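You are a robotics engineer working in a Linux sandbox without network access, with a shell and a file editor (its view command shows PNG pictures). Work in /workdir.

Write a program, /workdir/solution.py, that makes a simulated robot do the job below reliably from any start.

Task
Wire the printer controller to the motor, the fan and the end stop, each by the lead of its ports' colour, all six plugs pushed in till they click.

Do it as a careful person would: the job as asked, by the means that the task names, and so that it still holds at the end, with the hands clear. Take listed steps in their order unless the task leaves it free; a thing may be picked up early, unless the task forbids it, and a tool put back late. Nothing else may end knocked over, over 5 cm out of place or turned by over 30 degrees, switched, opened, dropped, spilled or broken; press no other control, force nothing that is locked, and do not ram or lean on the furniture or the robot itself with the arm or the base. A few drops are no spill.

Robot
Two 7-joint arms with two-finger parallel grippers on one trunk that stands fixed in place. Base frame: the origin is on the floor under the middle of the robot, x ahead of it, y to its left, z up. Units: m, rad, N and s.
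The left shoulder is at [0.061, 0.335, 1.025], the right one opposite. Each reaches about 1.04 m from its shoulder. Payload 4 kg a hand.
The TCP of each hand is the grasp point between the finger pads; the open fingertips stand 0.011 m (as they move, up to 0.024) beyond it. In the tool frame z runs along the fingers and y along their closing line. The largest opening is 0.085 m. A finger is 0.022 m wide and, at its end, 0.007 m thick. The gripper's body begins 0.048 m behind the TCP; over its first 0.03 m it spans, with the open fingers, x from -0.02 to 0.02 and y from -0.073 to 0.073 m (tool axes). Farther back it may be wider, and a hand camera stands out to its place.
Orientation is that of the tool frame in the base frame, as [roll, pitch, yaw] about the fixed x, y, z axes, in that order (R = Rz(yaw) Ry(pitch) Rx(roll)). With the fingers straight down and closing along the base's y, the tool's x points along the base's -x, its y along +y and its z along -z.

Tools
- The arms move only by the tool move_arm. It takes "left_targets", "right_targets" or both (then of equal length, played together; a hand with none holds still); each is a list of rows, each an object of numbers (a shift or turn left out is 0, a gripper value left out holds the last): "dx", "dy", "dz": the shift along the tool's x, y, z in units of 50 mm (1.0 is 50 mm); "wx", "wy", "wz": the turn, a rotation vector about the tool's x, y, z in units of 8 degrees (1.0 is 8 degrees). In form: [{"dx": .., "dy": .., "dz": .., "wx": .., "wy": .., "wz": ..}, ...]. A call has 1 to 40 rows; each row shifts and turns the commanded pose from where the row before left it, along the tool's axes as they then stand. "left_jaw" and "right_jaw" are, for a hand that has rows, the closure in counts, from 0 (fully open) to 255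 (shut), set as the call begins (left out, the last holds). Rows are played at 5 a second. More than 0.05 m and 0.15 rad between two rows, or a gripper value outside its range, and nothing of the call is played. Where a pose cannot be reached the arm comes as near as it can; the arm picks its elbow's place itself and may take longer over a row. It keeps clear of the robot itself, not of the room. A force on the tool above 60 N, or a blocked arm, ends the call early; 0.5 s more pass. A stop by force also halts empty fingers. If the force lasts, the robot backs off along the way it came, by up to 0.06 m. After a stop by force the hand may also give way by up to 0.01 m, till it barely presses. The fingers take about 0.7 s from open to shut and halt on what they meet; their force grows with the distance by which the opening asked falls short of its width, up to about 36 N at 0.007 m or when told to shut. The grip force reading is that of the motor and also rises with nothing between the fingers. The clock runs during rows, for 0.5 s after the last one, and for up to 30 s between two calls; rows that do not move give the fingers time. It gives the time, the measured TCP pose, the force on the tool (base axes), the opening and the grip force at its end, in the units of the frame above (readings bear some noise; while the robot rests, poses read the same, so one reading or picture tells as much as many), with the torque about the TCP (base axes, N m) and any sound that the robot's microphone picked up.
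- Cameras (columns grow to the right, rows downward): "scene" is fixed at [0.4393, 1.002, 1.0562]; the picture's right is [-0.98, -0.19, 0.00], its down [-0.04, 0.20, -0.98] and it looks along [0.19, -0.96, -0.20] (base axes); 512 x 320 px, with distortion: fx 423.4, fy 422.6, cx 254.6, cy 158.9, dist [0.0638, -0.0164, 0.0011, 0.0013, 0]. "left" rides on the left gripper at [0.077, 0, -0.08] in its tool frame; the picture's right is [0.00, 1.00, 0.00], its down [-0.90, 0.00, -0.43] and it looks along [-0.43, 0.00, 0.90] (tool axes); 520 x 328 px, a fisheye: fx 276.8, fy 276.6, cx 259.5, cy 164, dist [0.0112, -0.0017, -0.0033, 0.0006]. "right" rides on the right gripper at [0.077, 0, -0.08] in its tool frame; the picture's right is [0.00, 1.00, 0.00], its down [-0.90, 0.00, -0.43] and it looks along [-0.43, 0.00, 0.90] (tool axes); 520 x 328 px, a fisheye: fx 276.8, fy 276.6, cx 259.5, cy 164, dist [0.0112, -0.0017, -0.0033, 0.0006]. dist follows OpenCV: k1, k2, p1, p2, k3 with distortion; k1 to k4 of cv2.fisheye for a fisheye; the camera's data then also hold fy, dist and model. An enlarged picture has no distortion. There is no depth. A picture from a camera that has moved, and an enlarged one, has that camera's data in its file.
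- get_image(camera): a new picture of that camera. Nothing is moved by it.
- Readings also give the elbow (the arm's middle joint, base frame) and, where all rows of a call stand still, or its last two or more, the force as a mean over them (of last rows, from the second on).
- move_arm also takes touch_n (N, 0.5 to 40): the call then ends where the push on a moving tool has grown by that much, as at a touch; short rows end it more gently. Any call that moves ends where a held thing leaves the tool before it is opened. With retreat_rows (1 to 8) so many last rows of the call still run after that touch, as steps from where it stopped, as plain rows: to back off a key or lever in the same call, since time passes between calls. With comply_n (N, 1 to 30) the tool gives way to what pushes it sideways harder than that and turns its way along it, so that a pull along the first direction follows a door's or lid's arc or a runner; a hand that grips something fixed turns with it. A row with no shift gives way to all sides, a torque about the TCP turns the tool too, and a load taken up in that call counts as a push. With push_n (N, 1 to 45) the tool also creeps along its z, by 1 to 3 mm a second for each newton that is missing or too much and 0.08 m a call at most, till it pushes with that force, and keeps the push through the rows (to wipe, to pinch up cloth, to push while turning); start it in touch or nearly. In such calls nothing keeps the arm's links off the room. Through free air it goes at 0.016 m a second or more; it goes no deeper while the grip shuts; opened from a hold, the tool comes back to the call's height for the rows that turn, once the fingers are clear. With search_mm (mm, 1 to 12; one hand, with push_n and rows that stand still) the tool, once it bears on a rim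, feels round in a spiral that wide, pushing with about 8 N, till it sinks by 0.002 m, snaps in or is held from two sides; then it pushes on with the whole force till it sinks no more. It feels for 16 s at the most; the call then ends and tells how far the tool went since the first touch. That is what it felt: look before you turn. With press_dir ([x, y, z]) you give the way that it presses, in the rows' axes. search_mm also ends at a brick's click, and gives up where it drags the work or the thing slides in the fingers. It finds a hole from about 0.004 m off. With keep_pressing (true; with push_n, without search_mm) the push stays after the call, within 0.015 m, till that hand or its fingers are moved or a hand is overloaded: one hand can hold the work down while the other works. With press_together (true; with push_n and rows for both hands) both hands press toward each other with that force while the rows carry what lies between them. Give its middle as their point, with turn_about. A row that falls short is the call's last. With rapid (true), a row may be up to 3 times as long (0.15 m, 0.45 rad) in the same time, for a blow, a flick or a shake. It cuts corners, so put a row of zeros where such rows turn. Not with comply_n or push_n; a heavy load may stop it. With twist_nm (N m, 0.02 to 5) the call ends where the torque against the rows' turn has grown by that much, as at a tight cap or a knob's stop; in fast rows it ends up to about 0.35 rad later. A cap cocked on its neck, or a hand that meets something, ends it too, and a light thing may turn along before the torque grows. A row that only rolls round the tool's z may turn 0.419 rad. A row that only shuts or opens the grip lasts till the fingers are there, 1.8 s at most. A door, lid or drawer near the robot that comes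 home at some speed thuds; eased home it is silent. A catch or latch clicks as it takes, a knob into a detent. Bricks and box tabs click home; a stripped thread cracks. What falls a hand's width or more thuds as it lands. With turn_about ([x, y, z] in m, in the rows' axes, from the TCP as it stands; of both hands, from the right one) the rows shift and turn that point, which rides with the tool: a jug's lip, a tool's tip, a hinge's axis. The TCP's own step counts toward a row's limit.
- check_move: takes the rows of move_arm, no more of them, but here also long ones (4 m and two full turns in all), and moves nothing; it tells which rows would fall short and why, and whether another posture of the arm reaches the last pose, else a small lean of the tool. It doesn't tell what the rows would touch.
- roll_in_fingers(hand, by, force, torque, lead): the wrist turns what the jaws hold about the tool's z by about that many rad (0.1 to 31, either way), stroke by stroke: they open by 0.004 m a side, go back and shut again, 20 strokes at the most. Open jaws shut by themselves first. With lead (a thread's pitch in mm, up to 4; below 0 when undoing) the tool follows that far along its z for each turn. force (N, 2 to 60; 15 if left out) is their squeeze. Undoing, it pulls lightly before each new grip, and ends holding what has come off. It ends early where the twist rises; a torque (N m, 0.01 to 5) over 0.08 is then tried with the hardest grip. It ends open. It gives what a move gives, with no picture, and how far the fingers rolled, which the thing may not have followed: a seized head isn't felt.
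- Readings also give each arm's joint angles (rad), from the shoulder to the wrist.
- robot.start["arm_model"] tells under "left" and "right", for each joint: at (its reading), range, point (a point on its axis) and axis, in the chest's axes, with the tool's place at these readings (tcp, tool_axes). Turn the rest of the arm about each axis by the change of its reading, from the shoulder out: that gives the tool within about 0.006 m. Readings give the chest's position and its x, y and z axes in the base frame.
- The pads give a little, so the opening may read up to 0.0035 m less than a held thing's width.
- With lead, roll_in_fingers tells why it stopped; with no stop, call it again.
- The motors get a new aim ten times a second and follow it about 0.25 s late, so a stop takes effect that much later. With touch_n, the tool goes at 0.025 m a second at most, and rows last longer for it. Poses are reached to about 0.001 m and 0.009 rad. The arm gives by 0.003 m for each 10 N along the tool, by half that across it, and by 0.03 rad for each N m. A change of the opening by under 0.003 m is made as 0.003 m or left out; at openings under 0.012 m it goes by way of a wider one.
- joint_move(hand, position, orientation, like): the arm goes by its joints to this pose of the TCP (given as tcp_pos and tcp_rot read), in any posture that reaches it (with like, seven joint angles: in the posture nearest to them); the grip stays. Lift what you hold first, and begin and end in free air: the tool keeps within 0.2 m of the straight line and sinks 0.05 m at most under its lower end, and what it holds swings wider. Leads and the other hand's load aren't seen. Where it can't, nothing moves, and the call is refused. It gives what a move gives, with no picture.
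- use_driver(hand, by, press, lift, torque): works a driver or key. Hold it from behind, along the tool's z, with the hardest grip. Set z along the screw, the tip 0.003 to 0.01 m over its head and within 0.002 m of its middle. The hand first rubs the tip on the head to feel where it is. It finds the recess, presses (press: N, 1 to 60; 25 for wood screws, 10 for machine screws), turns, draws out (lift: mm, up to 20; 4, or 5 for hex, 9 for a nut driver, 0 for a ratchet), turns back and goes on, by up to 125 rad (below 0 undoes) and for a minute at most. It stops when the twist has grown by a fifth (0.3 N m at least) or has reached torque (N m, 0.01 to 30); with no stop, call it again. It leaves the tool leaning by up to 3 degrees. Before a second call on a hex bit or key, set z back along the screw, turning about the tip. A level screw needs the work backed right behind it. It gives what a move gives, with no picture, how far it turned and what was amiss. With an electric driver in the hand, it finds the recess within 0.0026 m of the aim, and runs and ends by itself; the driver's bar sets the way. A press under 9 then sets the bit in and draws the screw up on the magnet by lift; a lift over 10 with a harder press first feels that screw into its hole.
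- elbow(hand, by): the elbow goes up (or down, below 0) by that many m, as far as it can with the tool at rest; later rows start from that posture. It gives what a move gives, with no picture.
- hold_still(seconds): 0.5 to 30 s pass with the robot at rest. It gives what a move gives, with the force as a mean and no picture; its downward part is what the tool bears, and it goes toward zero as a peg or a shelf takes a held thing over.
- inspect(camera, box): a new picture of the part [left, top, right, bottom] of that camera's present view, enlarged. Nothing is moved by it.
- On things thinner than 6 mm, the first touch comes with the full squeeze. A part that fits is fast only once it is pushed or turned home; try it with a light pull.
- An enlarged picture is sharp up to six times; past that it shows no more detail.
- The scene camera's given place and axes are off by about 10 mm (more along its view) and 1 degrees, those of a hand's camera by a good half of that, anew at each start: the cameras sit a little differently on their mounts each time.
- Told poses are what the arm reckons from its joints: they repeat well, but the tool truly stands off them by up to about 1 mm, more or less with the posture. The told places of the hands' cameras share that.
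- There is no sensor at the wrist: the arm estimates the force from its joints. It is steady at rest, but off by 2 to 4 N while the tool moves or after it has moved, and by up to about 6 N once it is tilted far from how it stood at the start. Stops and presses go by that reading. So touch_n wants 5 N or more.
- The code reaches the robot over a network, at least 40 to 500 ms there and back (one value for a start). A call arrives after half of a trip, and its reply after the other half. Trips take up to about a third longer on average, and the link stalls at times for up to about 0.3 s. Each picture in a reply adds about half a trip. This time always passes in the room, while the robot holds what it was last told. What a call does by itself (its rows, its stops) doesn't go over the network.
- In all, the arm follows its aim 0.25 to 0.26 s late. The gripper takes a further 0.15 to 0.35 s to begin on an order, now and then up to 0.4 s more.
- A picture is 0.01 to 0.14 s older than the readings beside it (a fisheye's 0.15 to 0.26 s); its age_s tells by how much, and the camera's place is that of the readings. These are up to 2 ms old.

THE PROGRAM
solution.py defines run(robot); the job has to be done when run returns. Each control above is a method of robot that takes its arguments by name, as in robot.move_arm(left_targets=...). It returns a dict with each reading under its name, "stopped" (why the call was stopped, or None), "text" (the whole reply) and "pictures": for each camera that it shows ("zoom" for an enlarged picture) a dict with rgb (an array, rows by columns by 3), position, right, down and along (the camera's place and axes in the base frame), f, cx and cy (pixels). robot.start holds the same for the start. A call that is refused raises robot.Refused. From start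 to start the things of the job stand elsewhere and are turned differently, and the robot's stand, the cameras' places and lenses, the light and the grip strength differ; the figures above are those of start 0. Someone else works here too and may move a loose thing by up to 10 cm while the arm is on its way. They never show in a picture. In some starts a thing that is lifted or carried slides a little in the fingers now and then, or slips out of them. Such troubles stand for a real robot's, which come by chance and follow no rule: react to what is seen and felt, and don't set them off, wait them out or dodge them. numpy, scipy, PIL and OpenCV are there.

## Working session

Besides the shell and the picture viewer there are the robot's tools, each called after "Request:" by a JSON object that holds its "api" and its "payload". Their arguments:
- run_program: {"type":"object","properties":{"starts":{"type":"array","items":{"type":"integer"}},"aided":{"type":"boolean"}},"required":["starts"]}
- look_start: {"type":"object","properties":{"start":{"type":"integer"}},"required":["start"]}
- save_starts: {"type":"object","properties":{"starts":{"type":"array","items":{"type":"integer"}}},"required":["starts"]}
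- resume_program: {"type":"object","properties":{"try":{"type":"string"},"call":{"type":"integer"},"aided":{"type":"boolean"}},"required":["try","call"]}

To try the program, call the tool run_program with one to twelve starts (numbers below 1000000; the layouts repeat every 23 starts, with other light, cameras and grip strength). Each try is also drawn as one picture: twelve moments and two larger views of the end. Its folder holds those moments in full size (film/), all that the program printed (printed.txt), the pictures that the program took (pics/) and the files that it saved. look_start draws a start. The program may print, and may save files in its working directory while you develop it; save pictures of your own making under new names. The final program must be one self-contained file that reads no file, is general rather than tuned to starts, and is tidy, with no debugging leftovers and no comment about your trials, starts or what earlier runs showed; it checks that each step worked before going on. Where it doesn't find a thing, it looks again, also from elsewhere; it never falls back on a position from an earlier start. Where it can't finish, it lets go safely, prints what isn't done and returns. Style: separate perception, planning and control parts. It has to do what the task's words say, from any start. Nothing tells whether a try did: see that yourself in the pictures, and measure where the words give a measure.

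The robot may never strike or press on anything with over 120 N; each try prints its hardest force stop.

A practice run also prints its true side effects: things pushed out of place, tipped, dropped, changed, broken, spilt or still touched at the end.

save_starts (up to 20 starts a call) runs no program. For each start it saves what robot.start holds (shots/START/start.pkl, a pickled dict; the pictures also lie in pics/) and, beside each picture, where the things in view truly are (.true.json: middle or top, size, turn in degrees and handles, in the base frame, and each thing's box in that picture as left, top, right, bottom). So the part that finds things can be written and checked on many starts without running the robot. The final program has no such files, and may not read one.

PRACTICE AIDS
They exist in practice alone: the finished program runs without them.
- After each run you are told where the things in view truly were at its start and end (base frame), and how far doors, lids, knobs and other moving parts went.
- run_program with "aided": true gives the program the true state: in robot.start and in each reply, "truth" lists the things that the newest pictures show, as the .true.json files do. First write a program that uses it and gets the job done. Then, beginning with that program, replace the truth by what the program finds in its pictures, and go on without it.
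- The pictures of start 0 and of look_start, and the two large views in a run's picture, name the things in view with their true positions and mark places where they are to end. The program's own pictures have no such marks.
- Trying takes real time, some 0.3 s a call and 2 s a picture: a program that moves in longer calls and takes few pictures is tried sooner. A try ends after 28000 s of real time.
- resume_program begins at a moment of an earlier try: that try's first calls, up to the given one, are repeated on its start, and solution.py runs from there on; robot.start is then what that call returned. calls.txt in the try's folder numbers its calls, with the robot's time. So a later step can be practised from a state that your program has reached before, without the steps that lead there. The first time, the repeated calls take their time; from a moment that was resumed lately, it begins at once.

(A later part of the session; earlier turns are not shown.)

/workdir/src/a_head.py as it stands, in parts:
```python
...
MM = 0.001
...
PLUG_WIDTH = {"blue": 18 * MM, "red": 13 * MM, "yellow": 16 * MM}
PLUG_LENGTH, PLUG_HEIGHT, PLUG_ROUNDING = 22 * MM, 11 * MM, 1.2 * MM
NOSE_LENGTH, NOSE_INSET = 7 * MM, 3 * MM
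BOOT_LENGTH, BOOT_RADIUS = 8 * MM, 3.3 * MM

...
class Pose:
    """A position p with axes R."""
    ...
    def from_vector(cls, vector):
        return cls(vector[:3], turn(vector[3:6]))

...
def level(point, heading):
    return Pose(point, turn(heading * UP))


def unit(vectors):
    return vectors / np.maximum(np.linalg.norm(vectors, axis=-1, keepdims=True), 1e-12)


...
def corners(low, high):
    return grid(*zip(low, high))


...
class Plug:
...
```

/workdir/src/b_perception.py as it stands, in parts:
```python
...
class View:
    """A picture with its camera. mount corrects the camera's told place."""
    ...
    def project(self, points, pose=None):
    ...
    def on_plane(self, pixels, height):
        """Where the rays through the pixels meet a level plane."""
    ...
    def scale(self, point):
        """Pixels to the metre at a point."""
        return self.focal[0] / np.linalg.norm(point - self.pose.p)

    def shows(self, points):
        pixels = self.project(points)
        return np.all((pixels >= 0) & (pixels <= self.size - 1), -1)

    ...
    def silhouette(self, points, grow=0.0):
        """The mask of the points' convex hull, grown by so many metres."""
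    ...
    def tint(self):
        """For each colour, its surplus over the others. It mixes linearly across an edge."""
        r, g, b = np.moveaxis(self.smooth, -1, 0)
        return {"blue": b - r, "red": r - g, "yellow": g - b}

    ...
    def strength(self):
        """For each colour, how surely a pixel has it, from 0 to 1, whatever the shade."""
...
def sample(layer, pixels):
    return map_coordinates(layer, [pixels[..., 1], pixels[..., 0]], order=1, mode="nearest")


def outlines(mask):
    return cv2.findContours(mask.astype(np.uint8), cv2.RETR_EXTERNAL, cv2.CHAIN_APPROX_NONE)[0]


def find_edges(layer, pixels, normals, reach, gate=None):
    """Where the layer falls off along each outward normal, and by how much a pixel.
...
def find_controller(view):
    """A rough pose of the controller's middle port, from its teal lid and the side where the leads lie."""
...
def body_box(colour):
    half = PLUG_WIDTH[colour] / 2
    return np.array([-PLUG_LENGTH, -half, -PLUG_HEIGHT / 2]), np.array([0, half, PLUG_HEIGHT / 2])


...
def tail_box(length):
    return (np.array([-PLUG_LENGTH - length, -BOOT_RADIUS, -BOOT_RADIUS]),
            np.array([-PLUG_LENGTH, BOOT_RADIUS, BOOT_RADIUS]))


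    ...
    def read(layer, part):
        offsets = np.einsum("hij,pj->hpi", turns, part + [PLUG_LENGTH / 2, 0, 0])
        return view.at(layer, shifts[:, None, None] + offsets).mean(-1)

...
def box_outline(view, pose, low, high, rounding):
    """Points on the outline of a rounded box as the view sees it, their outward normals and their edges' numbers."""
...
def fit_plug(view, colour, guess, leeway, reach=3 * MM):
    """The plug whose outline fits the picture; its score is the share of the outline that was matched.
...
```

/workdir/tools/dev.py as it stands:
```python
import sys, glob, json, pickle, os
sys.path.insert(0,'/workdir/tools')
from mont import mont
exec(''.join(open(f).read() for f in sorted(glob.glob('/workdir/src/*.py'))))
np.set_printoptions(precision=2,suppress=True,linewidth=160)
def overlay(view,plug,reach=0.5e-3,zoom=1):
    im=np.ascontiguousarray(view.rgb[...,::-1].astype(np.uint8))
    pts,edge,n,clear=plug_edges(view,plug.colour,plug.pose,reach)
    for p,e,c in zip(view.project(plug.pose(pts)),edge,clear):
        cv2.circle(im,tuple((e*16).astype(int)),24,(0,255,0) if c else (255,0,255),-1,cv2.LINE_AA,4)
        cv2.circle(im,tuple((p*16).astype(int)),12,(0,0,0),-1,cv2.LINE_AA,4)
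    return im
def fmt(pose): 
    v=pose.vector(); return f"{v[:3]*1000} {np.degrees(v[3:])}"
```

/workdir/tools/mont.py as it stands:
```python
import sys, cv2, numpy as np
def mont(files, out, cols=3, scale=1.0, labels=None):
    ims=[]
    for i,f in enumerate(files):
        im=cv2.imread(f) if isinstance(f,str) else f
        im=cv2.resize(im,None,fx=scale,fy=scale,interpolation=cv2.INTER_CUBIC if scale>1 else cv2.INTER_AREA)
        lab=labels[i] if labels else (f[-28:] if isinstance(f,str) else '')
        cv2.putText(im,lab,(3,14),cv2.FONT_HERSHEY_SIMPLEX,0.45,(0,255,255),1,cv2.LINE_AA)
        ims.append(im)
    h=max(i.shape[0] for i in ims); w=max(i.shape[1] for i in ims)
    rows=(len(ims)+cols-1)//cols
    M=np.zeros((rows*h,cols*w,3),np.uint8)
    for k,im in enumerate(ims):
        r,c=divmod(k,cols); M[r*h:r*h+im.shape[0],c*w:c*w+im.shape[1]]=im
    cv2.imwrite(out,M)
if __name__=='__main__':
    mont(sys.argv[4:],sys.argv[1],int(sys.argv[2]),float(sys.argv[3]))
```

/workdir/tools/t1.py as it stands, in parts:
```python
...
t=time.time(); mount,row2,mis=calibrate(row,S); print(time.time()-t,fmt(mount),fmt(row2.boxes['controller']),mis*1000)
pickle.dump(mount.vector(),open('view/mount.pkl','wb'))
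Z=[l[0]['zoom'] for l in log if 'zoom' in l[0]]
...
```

```bash
cd /workdir && ls shots/0 shots/0/pics start0/pics runs/004_start2 runs/004_start2/pics | head -100; cat shots/1/pics/*left.true.json | head -c 3000; python3 tools/mont.py view/a.png 4 0.9 $(for i in 0 1 2 3 4 5 6 7 8 9 10 11; do ls shots/$i/pics/*left.png; done)
```

```text
runs/004_start2:
calls.txt
film
film.png
log.pkl
pics
printed.txt
solution.py

runs/004_start2/pics:
000_left.json
000_left.png
000_right.json
000_right.png
000_scene.json
000_scene.png
002_left.json
002_left.png
004_left.json
004_left.png
005_zoom.json
005_zoom.png
008_left.json
008_left.png
009_zoom.json
009_zoom.png
011_left.json
011_left.png
012_zoom.json
012_zoom.png
015_left.json
015_left.png
016_zoom.json
016_zoom.png
020_left.json
020_left.png
021_zoom.json
021_zoom.png

shots/0:
pics
start.pkl

shots/0/pics:
000_left.json
000_left.png
000_left.true.json
000_right.json
000_right.png
000_right.true.json
000_scene.json
000_scene.png
000_scene.true.json

start0/pics:
000_left.json
000_left.png
000_right.json
000_right.png
000_scene.json
000_scene.png
{"time_s": 0.0, "things": [{"name": "blue lead", "centre": [0.558, 0.13, 0.744], "corners": [[0.596, 0.086, 0.744], [0.607, 0.209, 0.746], [0.507, 0.208, 0.745], [0.522, 0.086, 0.742]], "top_z": 0.746, "box": [63, 117, 136, 186]}, {"name": "blue plug", "centre": [0.507, 0.225, 0.745], "size": [0.018, 0.011, 0.037], "yaw": 1.0, "tilt": 90, "foot_top_z": [0.74, 0.751], "box": [124, 112, 148, 127]}, {"name": "blue plug", "centre": [0.607, 0.225, 0.746], "size": [0.018, 0.011, 0.037], "yaw": 1.0, "tilt": 89, "foot_top_z": [0.74, 0.752], "box": [135, 175, 159, 190]}, {"name": "red lead", "centre": [0.609, 0.199, 0.743], "corners": [[0.654, 0.167, 0.742], [0.645, 0.284, 0.745], [0.547, 0.267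, 0.745], [0.573, 0.155, 0.742]], "top_z": 0.745, "box": [102, 144, 185, 213]}, {"name": "red plug", "centre": [0.544, 0.283, 0.745], "size": [0.013, 0.011, 0.037], "yaw": 10.0, "tilt": 90, "foot_top_z": [0.74, 0.751], "box": [164, 136, 190, 150]}, {"name": "red plug", "centre": [0.642, 0.3, 0.745], "size": [0.013, 0.011, 0.037], "yaw": 10.0, "tilt": 90, "foot_top_z": [0.74, 0.751], "box": [184, 197, 208, 208]}, {"name": "yellow lead", "centre": [0.834, 0.221, 0.743], "corners": [[0.886, 0.195, 0.742], [0.857, 0.314, 0.745], [0.754, 0.275, 0.745], [0.812, 0.167, 0.742]], "top_z": 0.746, "box": [151, 250, 216, 299]}, {"name": "yellow plug", "centre": [0.748, 0.29, 0.745], "size": [0.016, 0.011, 0.037], "yaw": 21.0, "tilt": 90, "foot_top_z": [0.74, 0.751], "box": [188, 245, 208, 258]}, {"name": "yellow plug", "centre": [0.851, 0.329, 0.745], "size": [0.016, 0.011, 0.037], "yaw": 21.0, "tilt": 90, "foot_top_z": [0.74, 0.751], "box": [215, 283, 231, 294]}]}
```

View /workdir/view/a.png

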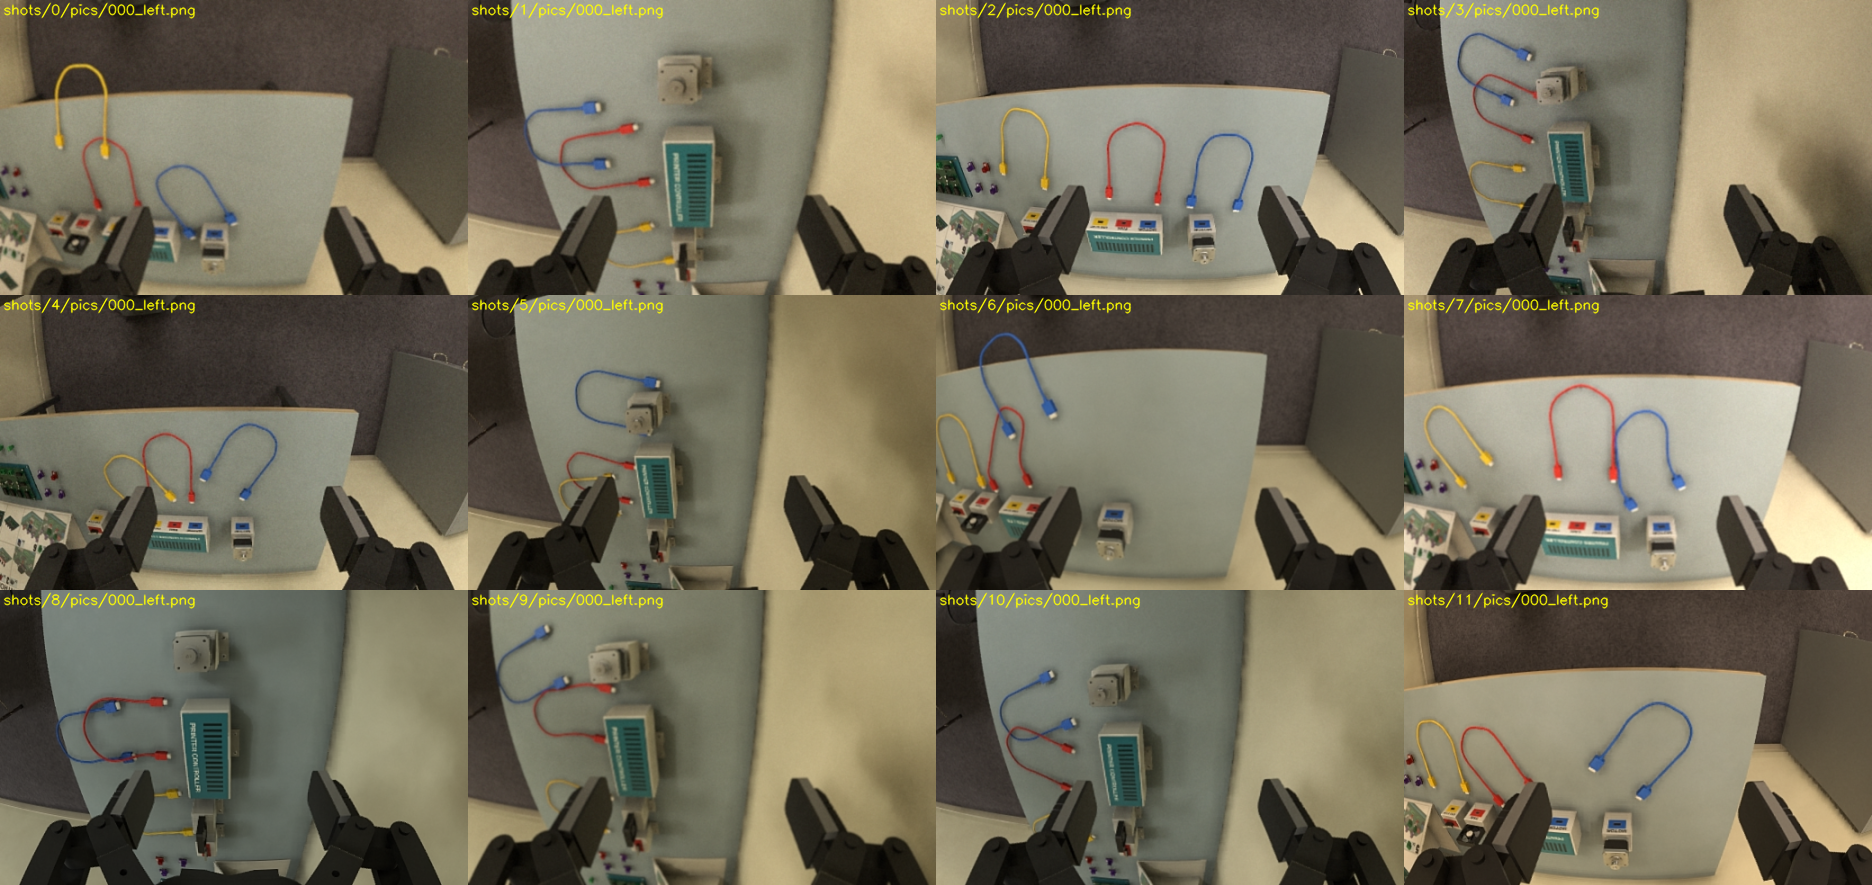

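```bash
cd /workdir && cat > tools/t2.py <<'EOF'
exec(open('/workdir/tools/dev.py').read())
SH=np.array([0.06,0.33,1.0247])
def truth(n):
    T={}
    for f in glob.glob(f'shots/{n}/pics/*.true.json'):
        for t in json.load(open(f))['things']:
            T[(t['name'],tuple(t['centre']))]=t
    return list(T.values())
for n in range(23):
    s=pickle.load(open(f'shots/{n}/start.pkl','rb'))
    v=View(s['pictures']['left'])
    g=find_controller(v)
    print(n,'q',np.array(s['left_joint angles']),'tcp',np.array(s['left_tcp_pos']),'R',np.array(s['right_tcp_pos']),'ctrl',None if g is None else (g.p[:2].round(3),round(g.heading/DEG)))
    print('    ',' '.join(f"{t['name'][0]}({t['centre'][0]:.2f},{t['centre'][1]:.2f},{t['centre'][2]-0.745:.3f};{t['yaw']+90:.0f})" for t in sorted(truth(n),key=lambda t:t['name']) if 'plug' in t['name']))
print(set(t['name'] for t in truth(1)))
EOF
python3 tools/t2.py
```

```text
0 q [ 0.18  0.37  0.78  1.49 -0.26  1.4  -2.53] tcp [0.47 0.48 1.05] R [0.38 0.02 1.03] ctrl None
     b(0.73,0.47,0.000;27) b(0.78,0.38,0.000;27) r(0.71,0.28,0.000;1) r(0.71,0.18,0.000;1) y(0.58,0.24,0.001;-11) y(0.56,0.13,0.000;-11)
1 q [ 0.67  0.56  1.37  1.59 -0.55  1.45 -2.4 ] tcp [0.48 0.4  1.03] R [0.38 0.02 1.08] ctrl (array([0.62, 0.35]), 90)
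     b(0.51,0.23,0.000;91) b(0.61,0.23,0.001;91) r(0.54,0.28,0.000;100) r(0.64,0.30,0.000;100) y(0.75,0.29,0.000;111) y(0.85,0.33,0.000;111)
2 q [ 0.68  0.39  1.17  1.53 -0.36  1.46 -2.63] tcp [0.47 0.38 1.07] R [ 0.37 -0.04  1.05] ctrl None
     b(0.72,0.52,0.000;-8) b(0.71,0.42,0.000;-8) r(0.70,0.35,0.000;-7) r(0.69,0.25,0.000;-7) y(0.67,0.11,0.000;-17) y(0.64,0.00,0.000;-17)
3 q [-0.06  0.31  0.54  1.31 -0.16  1.56 -2.56] tcp [0.46 0.51 1.11] R [0.38 0.03 1.05] ctrl (array([0.61, 0.36]), 89)
     b(0.40,0.29,0.000;61) b(0.49,0.24,0.001;63) r(0.49,0.32,0.000;66) r(0.58,0.28,0.000;66) y(0.65,0.24,0.000;85) y(0.76,0.23,0.000;85)
4 q [ 0.23  0.12  0.58  1.55 -0.07  1.5  -2.79] tcp [0.41 0.43 1.11] R [0.38 0.02 1.01] ctrl None
     b(0.67,0.45,0.000;-31) b(0.62,0.36,0.000;-31) r(0.68,0.32,0.000;-3) r(0.68,0.22,0.001;-3) y(0.68,0.27,0.000;36) y(0.75,0.18,0.000;36)
5 q [-2.16 -0.34 -1.57  1.56 -0.34  1.58 -2.55] tcp [0.4  0.37 1.11] R [ 0.45 -0.09  1.08] ctrl (array([0.61, 0.25]), 90)
     b(0.41,0.28,0.000;76) b(0.51,0.26,0.000;76) r(0.59,0.22,0.000;76) r(0.69,0.19,0.000;76) y(0.63,0.16,0.000;98) y(0.73,0.16,0.000;101)
6 q [ 0.04  0.59  0.83  1.28 -0.43  1.45 -2.39] tcp [0.53 0.54 1.02] R [ 0.37 -0.04  1.08] ctrl None
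     b(0.56,0.34,0.000;21) b(0.60,0.25,0.001;21) r(0.70,0.26,0.000;12) r(0.72,0.17,0.000;11) y(0.72,0.13,0.000;-1) y(0.71,0.02,0.000;-1)
7 q [ 0.47  0.4   0.9   1.53 -0.32  1.36 -2.69] tcp [0.49 0.39 1.03] R [ 0.46 -0.04  1.  ] ctrl None
     b(0.66,0.47,0.000;30) b(0.71,0.38,0.000;30) r(0.65,0.35,0.000;-1) r(0.64,0.25,0.000;-1) y(0.62,0.10,0.000;33) y(0.68,0.01,0.000;33)
8 q [ 0.51  0.44  0.91  1.51 -0.35  1.36 -2.71] tcp [0.51 0.37 1.03] R [ 0.38 -0.02  1.08] ctrl (array([0.61, 0.3 ]), 89)
     b(0.55,0.16,0.000;98) b(0.65,0.18,0.000;98) r(0.54,0.25,0.000;87) r(0.64,0.24,0.001;87) y(0.73,0.26,0.000;100) y(0.84,0.27,0.000;100)
9 q [ 0.46  0.36  0.9   1.48 -0.28  1.43 -2.7 ] tcp [0.48 0.4  1.06] R [ 0.37 -0.04  1.04] ctrl (array([0.61, 0.25]), 90)
     b(0.40,0.12,0.000;107) b(0.49,0.15,0.000;107) r(0.51,0.24,0.000;75) r(0.61,0.21,0.000;75) y(0.74,0.20,0.000;73) y(0.85,0.17,0.000;73)
10 q [ 0.04  0.26  0.53  1.46 -0.13  1.45 -2.65] tcp [0.45 0.47 1.08] R [ 0.38 -0.02  1.09] ctrl (array([0.62, 0.36]), 90)
     b(0.45,0.24,0.000;108) b(0.54,0.27,0.000;108) r(0.59,0.26,0.001;63) r(0.69,0.23,0.000;62) y(0.77,0.20,0.000;121) y(0.86,0.26,0.000;121)
11 q [ 0.08  0.39  0.63  1.5  -0.23  1.33 -2.57] tcp [0.48 0.48 1.03] R [ 0.38 -0.03  1.08] ctrl None
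     b(0.69,0.49,0.000;-38) b(0.63,0.41,0.000;-38) r(0.68,0.28,0.000;28) r(0.73,0.19,0.000;28) y(0.70,0.11,0.000;-2) y(0.70,-0.00,0.000;-2)
12 q [ 0.46  0.5   1.22  1.36 -0.47  1.59 -2.44] tcp [0.49 0.45 1.09] R [0.38 0.   1.03] ctrl None
     b(0.64,0.45,0.001;36) b(0.72,0.36,0.000;30) r(0.69,0.40,0.000;3) r(0.69,0.30,0.000;4) y(0.70,0.14,0.000;14) y(0.73,0.04,0.000;14)
13 q [ 0.07  0.06  0.21  1.6  -0.01  1.49 -3.  ] tcp [0.4  0.37 1.11] R [ 0.46 -0.06  1.02] ctrl (array([0.61, 0.25]), 91)
     b(0.41,0.28,0.000;68) b(0.50,0.25,0.000;68) r(0.58,0.17,0.000;111) r(0.68,0.21,0.000;111) y(0.77,0.20,0.000;97) y(0.88,0.22,0.000;97)
14 q [ 0.37  0.29  0.83  1.51 -0.22  1.44 -2.67] tcp [0.46 0.42 1.07] R [ 0.5  -0.51  1.06] ctrl None
     b(0.71,0.54,0.000;-11) b(0.69,0.44,0.000;-11) r(0.66,0.32,0.000;17) r(0.69,0.23,0.000;17) y(0.73,0.11,0.000;-21) y(0.69,0.01,0.000;-21)
15 q [ 0.21  0.47  0.87  1.46 -0.36  1.38 -2.46] tcp [0.5  0.48 1.03] R [ 0.38 -0.02  1.04] ctrl None
     b(0.64,0.37,0.000;-17) b(0.61,0.27,0.001;-18) r(0.66,0.33,0.000;1) r(0.66,0.23,0.000;1) y(0.71,0.15,0.000;-8) y(0.70,0.04,0.000;-8)
16 q [-0.23  0.21 -0.37  1.47  0.08  1.47  2.99] tcp [0.45 0.3  1.1 ] R [ 0.38 -0.03  1.03] ctrl (array([0.61, 0.26]), 90)
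     b(0.43,0.18,0.000;54) b(0.52,0.12,0.000;54) r(0.61,0.14,0.000;102) r(0.71,0.16,0.000;102) y(0.73,0.07,0.000;125) y(0.82,0.14,0.000;125)
17 q [ 0.64  0.16  0.98  1.6  -0.14  1.45 -2.79] tcp [0.42 0.39 1.09] R [ 0.38 -0.02  1.06] ctrl (array([0.62, 0.36]), 90)
     b(0.44,0.25,0.000;79) b(0.54,0.23,0.001;80) r(0.55,0.30,0.000;63) r(0.64,0.26,0.000;63) y(0.78,0.32,0.000;111) y(0.88,0.36,0.000;111)
18 q [ 0.43  0.46  0.99  1.29 -0.38  1.59 -2.64] tcp [0.52 0.4  1.09] R [ 0.38 -0.03  1.08] ctrl (array([0.62, 0.25]), 89)
     b(0.41,0.12,0.000;108) b(0.50,0.14,0.000;109) r(0.56,0.17,0.000;79) r(0.65,0.15,0.000;79) y(0.75,0.23,0.000;54) y(0.84,0.16,0.000;54)
19 q [-0.05  0.13  0.47  1.52 -0.06  1.5  -2.62] tcp [0.39 0.49 1.11] R [ 0.37 -0.03  1.09] ctrl (array([0.61, 0.35]), 91)
     b(0.39,0.29,0.000;105) b(0.49,0.31,0.000;105) r(0.63,0.33,0.000;103) r(0.72,0.35,0.000;103) y(0.72,0.23,0.001;111) y(0.82,0.27,0.000;111)
20 q [ 0.45  0.44  1.01  1.64 -0.39  1.28 -2.51] tcp [0.48 0.43 1.  ] R [ 0.38 -0.03  1.07] ctrl None
     b(0.71,0.47,0.000;0) b(0.71,0.37,0.000;0) r(0.66,0.41,0.000;-3) r(0.65,0.31,0.000;-3) y(0.63,0.10,0.000;34) y(0.69,0.01,0.000;34)
21 q [ 0.38  0.25  0.53  1.47 -0.13  1.46 -2.99] tcp [0.47 0.34 1.09] R [ 0.45 -0.08  1.05] ctrl (array([0.62, 0.25]), 90)
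     b(0.41,0.27,0.000;81) b(0.51,0.25,0.000;81) r(0.59,0.18,0.000;119) r(0.68,0.23,0.000;119) y(0.77,0.20,0.000;87) y(0.88,0.19,0.000;87)
22 q [ 0.62  0.42  1.27  1.64 -0.41  1.38 -2.44] tcp [0.45 0.43 1.04] R [0.38 0.01 1.09] ctrl (array([0.62, 0.31]), 90)
     b(0.40,0.30,0.000;62) b(0.49,0.25,0.000;62) r(0.54,0.25,0.000;97) r(0.64,0.26,0.000;97) y(0.75,0.20,0.000;85) y(0.86,0.19,0.000;85)
{'blue lead', 'blue plug', 'red plug', 'yellow plug', 'red lead', 'yellow lead'}
```

```bash
cd /workdir && cat > tools/t3.py <<'EOF'
exec(open('/workdir/tools/dev.py').read())
log=pickle.load(open('runs/007_start2/log.pkl','rb'))
Z=[l[0]['zoom'] for l in log if 'zoom' in l[0]]
print(len(Z))
mont([np.ascontiguousarray(z['rgb'][...,::-1]) for z in Z],'view/a.png',7,0.5,[str(i) for i in range(len(Z))])
s=pickle.load(open(f'shots/2/start.pkl','rb'))
v=View(s['pictures']['left'])
mask = cv2.morphologyEx((v.strength["teal"] > 0.5).astype(np.uint8), cv2.MORPH_CLOSE, np.ones((5, 5)))
for outline in sorted(outlines(mask), key=cv2.contourArea, reverse=True)[:3]:
    lid = v.on_plane(outline[:, 0], 0.8025)[:, :2].astype(np.float32)
    print(cv2.minAreaRect(lid),cv2.contourArea(lid))
EOF
python3 tools/t3.py
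```

```text
25
((0.7709827423095703, 0.28727567195892334), (0.14108887314796448, 0.05525295436382294), 88.9833755493164) 0.003804026898024837
((0.6121251583099365, -0.08828960359096527), (0.1198025494813919, 0.06874331086874008), 36.353546142578125) 0.0021768356248550447
```

View /workdir/view/a.png

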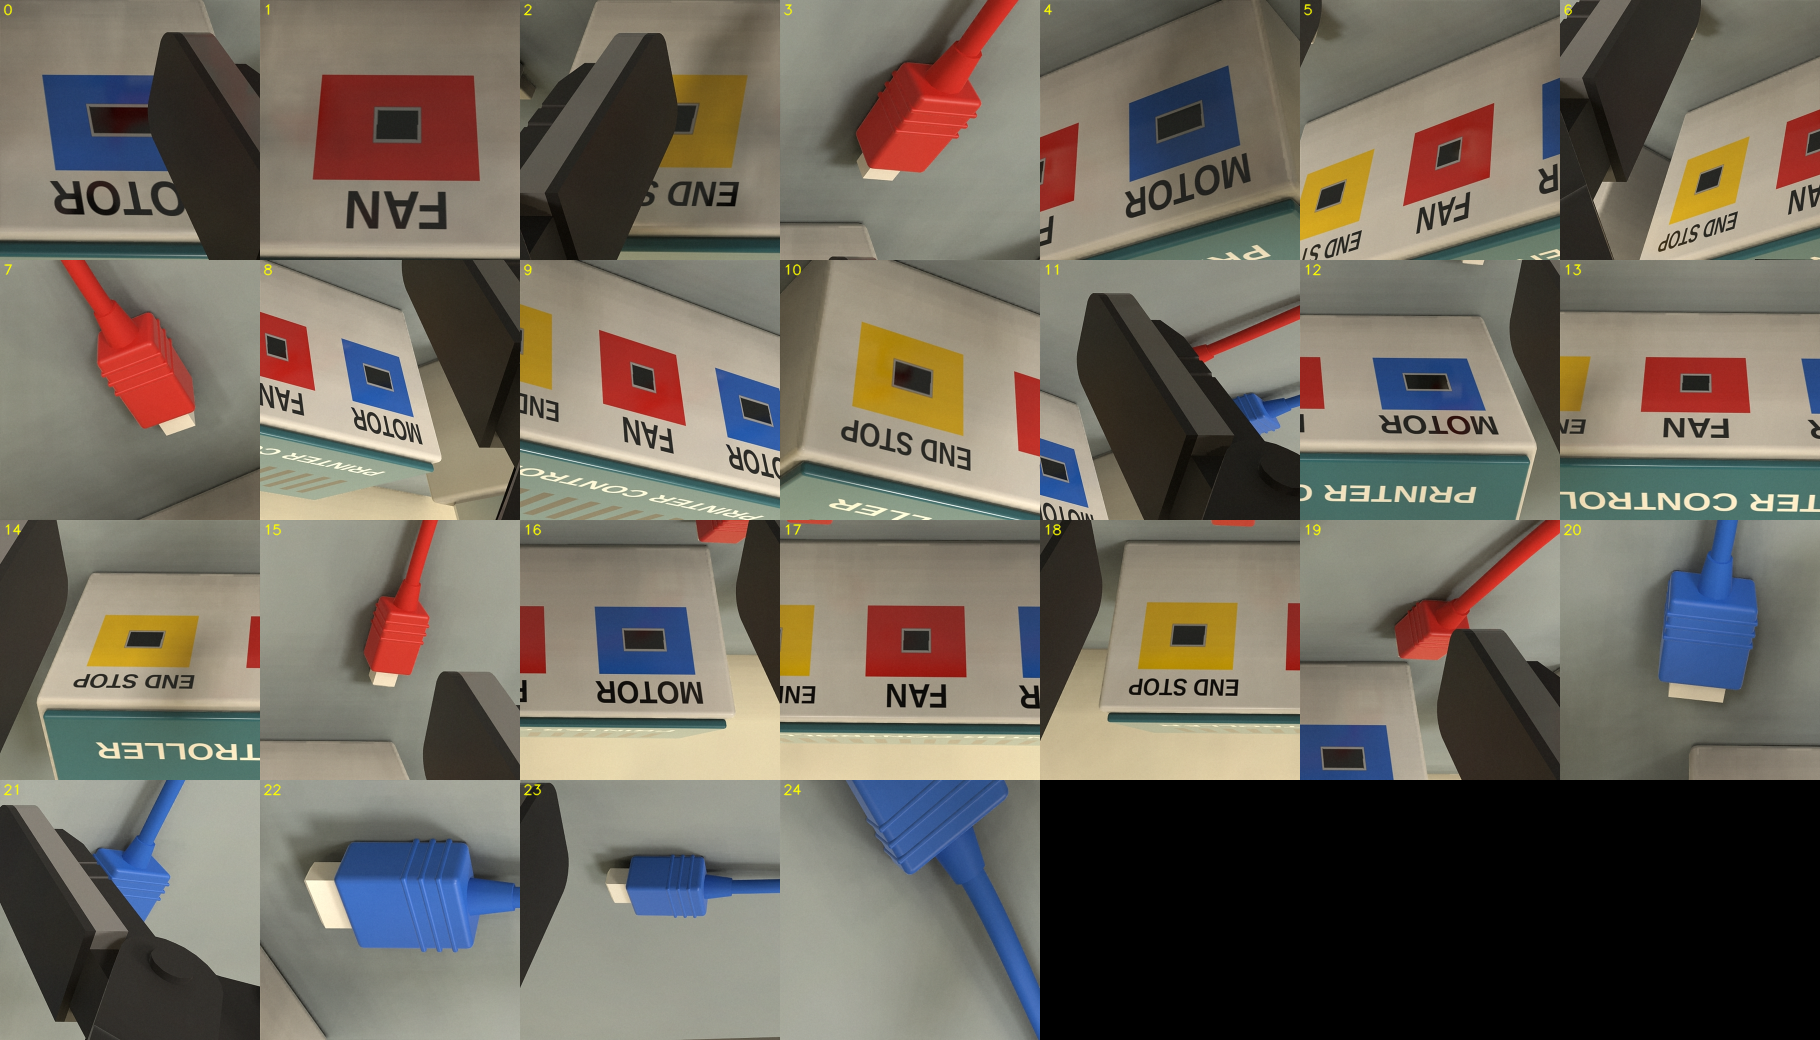

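```bash
cd /workdir && cat > tools/t4.py <<'EOF'
exec(open('/workdir/tools/dev.py').read())
log=pickle.load(open('runs/007_start2/log.pkl','rb'))
mount=Pose.from_vector(pickle.load(open('view/mount.pkl','rb')))
Z=[l[0]['zoom'] for l in log if 'zoom' in l[0]]
L=(3,3,1.5,5,5,10)
sets=[('red',(0.702,0.35),-7,[3,7,15]),('blue',(0.709,0.417),-8,[20,22]),('blue',(0.722,0.517),-8,[23])]
views={i:View(Z[i],mount) for s in sets for i in s[3]}
poses=[fit_plug(views[s[3][0]],s[0],level([*s[1],0.7455],s[2]*DEG)@Pose([0.0115,0,0]),L).pose for s in sets]
names=['PLUG_LENGTH','PLUG_HEIGHT','PLUG_ROUNDING','NOSE_LENGTH','NOSE_INSET','DW','NOSE_H']
W0=dict(PLUG_WIDTH)
def setp(d):
    global PLUG_LENGTH,PLUG_HEIGHT,PLUG_ROUNDING,NOSE_LENGTH,NOSE_INSET,NOSE_H
    PLUG_LENGTH,PLUG_HEIGHT,PLUG_ROUNDING,NOSE_LENGTH,NOSE_INSET,dw,NOSE_H=d*MM
    for c in W0: PLUG_WIDTH[c]=W0[c]+dw
def nose_box(colour):
    high=np.array([NOSE_LENGTH,W0[colour]/2-NOSE_INSET,NOSE_H/2]); return high*[0,-1,-1],high
d=np.array([22,11,1.2,7,3,0,5.])
def boxes(c): return [(body_box(c),PLUG_ROUNDING),(nose_box(c),0.0)]
def collect(view,colour,pose,reach):
    body, nose = body_box(colour), nose_box(colour)
    tail = view.silhouette(pose(corners(*tail_box(25 * MM))), 1 * MM)
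    body_mask = view.silhouette(pose(corners(*body)), 0.3 * MM)
    out=[]
    for b,(box, rounding, excluded, layer, gate) in enumerate((
            (body, PLUG_ROUNDING, tail, view.tint[colour], view.strength[colour]),
            (nose, 0.0, body_mask, view.brightness * (1 - 0.7 * view.leads), None))):
        points, normals, edges = box_outline(view, pose, *box, rounding)
        pixels = view.project(pose(points))
        on_rib = (edges < 4) & (abs(points[:, 0] + 15 * MM) < 4.2 * MM)
        use = (sample(excluded.astype(np.float32), pixels) < 0.5) & ~on_rib & view.shows(pose(points))
        n2 = unit(view.project(pose(points + 0.1 * MM * normals)) - pixels)
        edge, merit = find_edges(layer, pixels, n2, max(reach * view.scale(pose.p), 2.0), gate)
        k=use&(merit>3)
        core=points-rounding*normals
        frac=(core-(box[0]+rounding))/(box[1]-box[0]-2*rounding)
        out.append((b,frac[k],normals[k],edge[k],n2[k],edges[k]))
    return out
x=np.r_[d,np.zeros(18)]
def P(x,k): return poses[k]@Pose.from_vector(x[7+6*k:13+6*k]*np.repeat([MM,DEG],3))
for reach in (1.5e-3,1e-3,0.5e-3,0.4e-3):
    setp(x[:7])
    obs=[(k,i,collect(views[i],s[0],P(x,k),reach)) for k,s in enumerate(sets) for i in s[3]]
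    def res(x,detail=False):
        setp(x[:7]); R=[]
        for k,i,o in obs:
            for b,frac,n3,edge,n2,ed in o:
                (lo,hi),r=boxes(sets[k][0])[b]
                pts=lo+r+frac*(hi-lo-2*r)+r*n3
                e=((views[i].project(P(x,k)(pts))-edge)*n2).sum(1)/views[i].scale(poses[k].p)/MM
                R.append(e)
                if detail: print(i,b,' '.join(f"{q}:{np.median(e[ed==q]):.2f}({(ed==q).sum()})" for q in np.unique(ed)))
        return np.concatenate(R+[(x[:7]-d)*0.02])
    x=least_squares(res,x,loss='cauchy',f_scale=0.1).x
print(dict(zip(names,x[:7].round(2))))
res(x,True)
for k in range(3): print(fmt(P(x,k)))
ims=[overlay(views[i],Plug(s[0],P(x,k))) for k,s in enumerate(sets) for i in s[3]]
mont(ims,'view/a.png',3,1.1)
EOF
python3 tools/t4.py
```

```text
{'PLUG_LENGTH': np.float64(21.58), 'PLUG_HEIGHT': np.float64(10.6), 'PLUG_ROUNDING': np.float64(0.65), 'NOSE_LENGTH': np.float64(6.54), 'NOSE_INSET': np.float64(2.99), 'DW': np.float64(-0.27), 'NOSE_H': np.float64(5.1)}
3 0 0:0.00(23) 3:-0.00(23) 4:-0.09(5) 7:-0.03(22) 9:-0.04(6) 10:-0.01(18)
3 1 0:-0.01(4) 3:-0.03(5) 7:0.06(14) 10:0.03(10)
7 0 1:-0.01(23) 2:-0.03(23) 4:-0.05(3) 7:0.00(22) 8:0.01(11) 11:-0.02(18)
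7 1 1:-0.05(7) 7:0.09(14) 11:0.04(7)
15 0 0:-0.05(23) 3:-0.02(23) 4:-0.08(3) 7:-0.02(22) 9:0.03(10) 10:-0.03(18)
15 1 0:-0.03(3) 3:-0.03(9) 7:-0.04(14) 10:0.02(10)
20 0 0:0.03(23) 3:0.00(23) 4:0.08(12) 7:-0.08(32) 9:0.02(18) 10:0.02(18)
20 1 3:-0.01(7) 7:-0.01(24) 10:0.03(7)
22 0 0:0.02(23) 3:0.11(23) 4:-0.06(9) 7:0.07(32) 9:0.02(10) 10:0.03(18)
22 1 0:-0.01(9) 3:0.04(9) 7:-0.02(24) 10:-0.07(10)
23 0 0:0.03(23) 3:-0.02(23) 4:-0.02(11) 7:0.06(32) 9:0.04(5) 10:-0.05(18)
23 1 0:-0.02(11) 3:0.02(9) 7:-0.01(24) 10:-0.44(5)
[713.79 349.28 746.24] [-0.04  0.08 -6.93]
[720.27 416.38 746.61] [-0.25  0.34 -7.41]
[733.19 514.99 746.67] [-0.21  0.32 -7.24]
```

View /workdir/view/a.png

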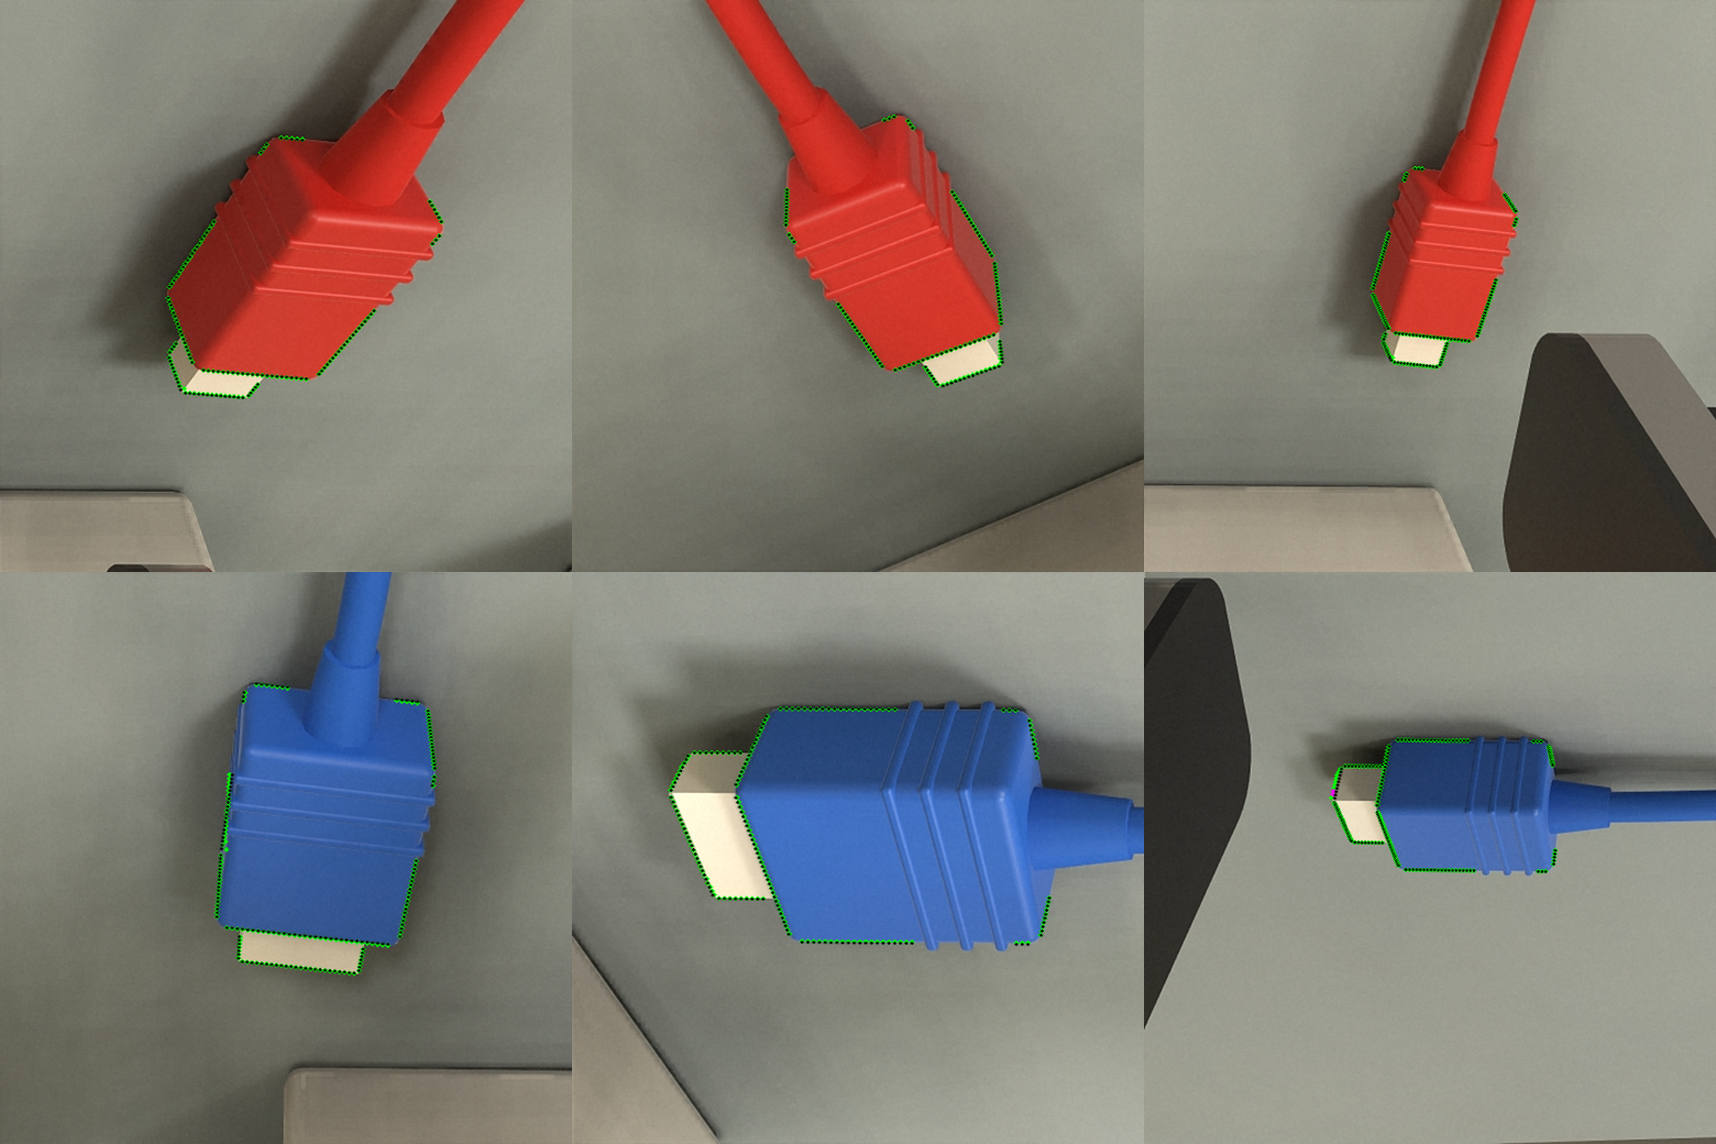

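```bash
cd /workdir && python3 - <<'EOF'
import re
s=open('src/a_head.py').read()
s=s.replace("PLUG_LENGTH, PLUG_HEIGHT, PLUG_ROUNDING = 22 * MM, 11 * MM, 1.2 * MM\nNOSE_LENGTH, NOSE_INSET = 7 * MM, 3 * MM\n",
"PLUG_LENGTH, PLUG_HEIGHT, PLUG_ROUNDING = 22 * MM, 11 * MM, 0.65 * MM\nRIM_GLOSS = 0.18 * MM  # the colour ends this far inside a body's outline\nNOSE_LENGTH, NOSE_INSET = 6.35 * MM, 3 * MM\n")
open('src/a_head.py','w').write(s)
s=open('src/b_perception.py').read()
s=s.replace("""    body, nose = body_box(colour), nose_box(colour)
    tail""","""    body, nose = body_box(colour) + np.array([[RIM_GLOSS], [-RIM_GLOSS]]), nose_box(colour)
    tail""")
open('src/b_perception.py','w').write(s)
EOF
python3 tools/t1.py
```

```text
0.1551532745361328 [-0.55  4.54 -0.38] [-0.01 -0.74 -0.12] [748.7  280.23 774.65] [ 0.    0.   -0.02] [0.04 0.02 0.05 0.05 0.05 0.06 0.07 0.02 0.01 0.05 0.03 0.1  0.08]
3 red [713.71 349.1  746.46] [ 0.11  0.29 -6.68] 0.99 0.14
7 red [713.5  349.5  746.72] [ 0.32  0.63 -7.23] 0.99 0.13
15 red [713.52 349.   746.94] [-0.55  0.27 -6.69] 0.99 0.14
20 blue [720.49 416.38 746.65] [ 0.03  0.71 -7.4 ] 0.96 0.12
22 blue [720.63 416.6  746.26] [-0.04  0.06 -7.51] 1.0 0.1
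23 blue [733.52 515.28 746.52] [ 0.04  0.21 -7.21] 0.95 0.11
008 0 [711.31 349.58 747.98] [ 0.2  0.8 -6.7] | rel [-2.2   0.67  2.48] [0.15 0.81 0.  ] 0.98
008 1 [711.08 349.01 748.01] [ 0.16  1.11 -7.38] | rel [-2.36  0.08  2.51] [ 0.09  1.11 -0.68] 0.67
008 2 [705.5  349.09 774.73] [ 1.17  0.47 -6.42] | rel [ 1.8  -0.06 -0.97] [1.14 0.54 0.28] 0.79
008 3 [737.99 280.18 777.43] [-0.16  1.72  0.3 ] | rel [-2.1  -0.21  2.67] [ 0.08  1.61 -0.64] 0.64
008 4 [742.8  280.15 775.29] [-0.09 -3.95  0.24] | rel [-5.43 -0.25  0.89] [ 0.04 -5.04 -0.55] 0.39
008 5 [735.81 280.36 773.97] [0.67 1.36 1.27] | rel [ 1.88 -0.02 -0.84] [0.68 1.13 0.45] 0.68
009 0 [749.25 230.62 772.82] [0.18 6.53 0.76] | rel [ 0.65  0.52 -1.68] [0.18 6.53 0.76] 0.57
009 1 [750.51 230.94 773.8 ] [ 0.59  1.28 -0.76] | rel [ 1.91  0.84 -0.7 ] [ 0.59  1.28 -0.76] 0.47
009 2 [750.73 230.24 773.85] [ 3.28  1.71 -3.28] | rel [ 2.13  0.14 -0.65] [ 3.28  1.71 -3.28] 0.16
009 3 [735.67 230.26 775.75] [1.56 2.68 2.82] | rel [-1.22  0.67  1.17] [1.61 2.61 2.83] 0.39
009 4 [736.   230.31 775.58] [0.66 2.33 1.85] | rel [-0.79  0.72  1.11] [0.7  2.26 1.86] 0.35
009 5 [750.18 230.58 775.08] [ 7.68 -1.   -0.26] | rel [1.51 0.55 0.71] [ 7.64 -1.38 -0.  ] 0.19
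```

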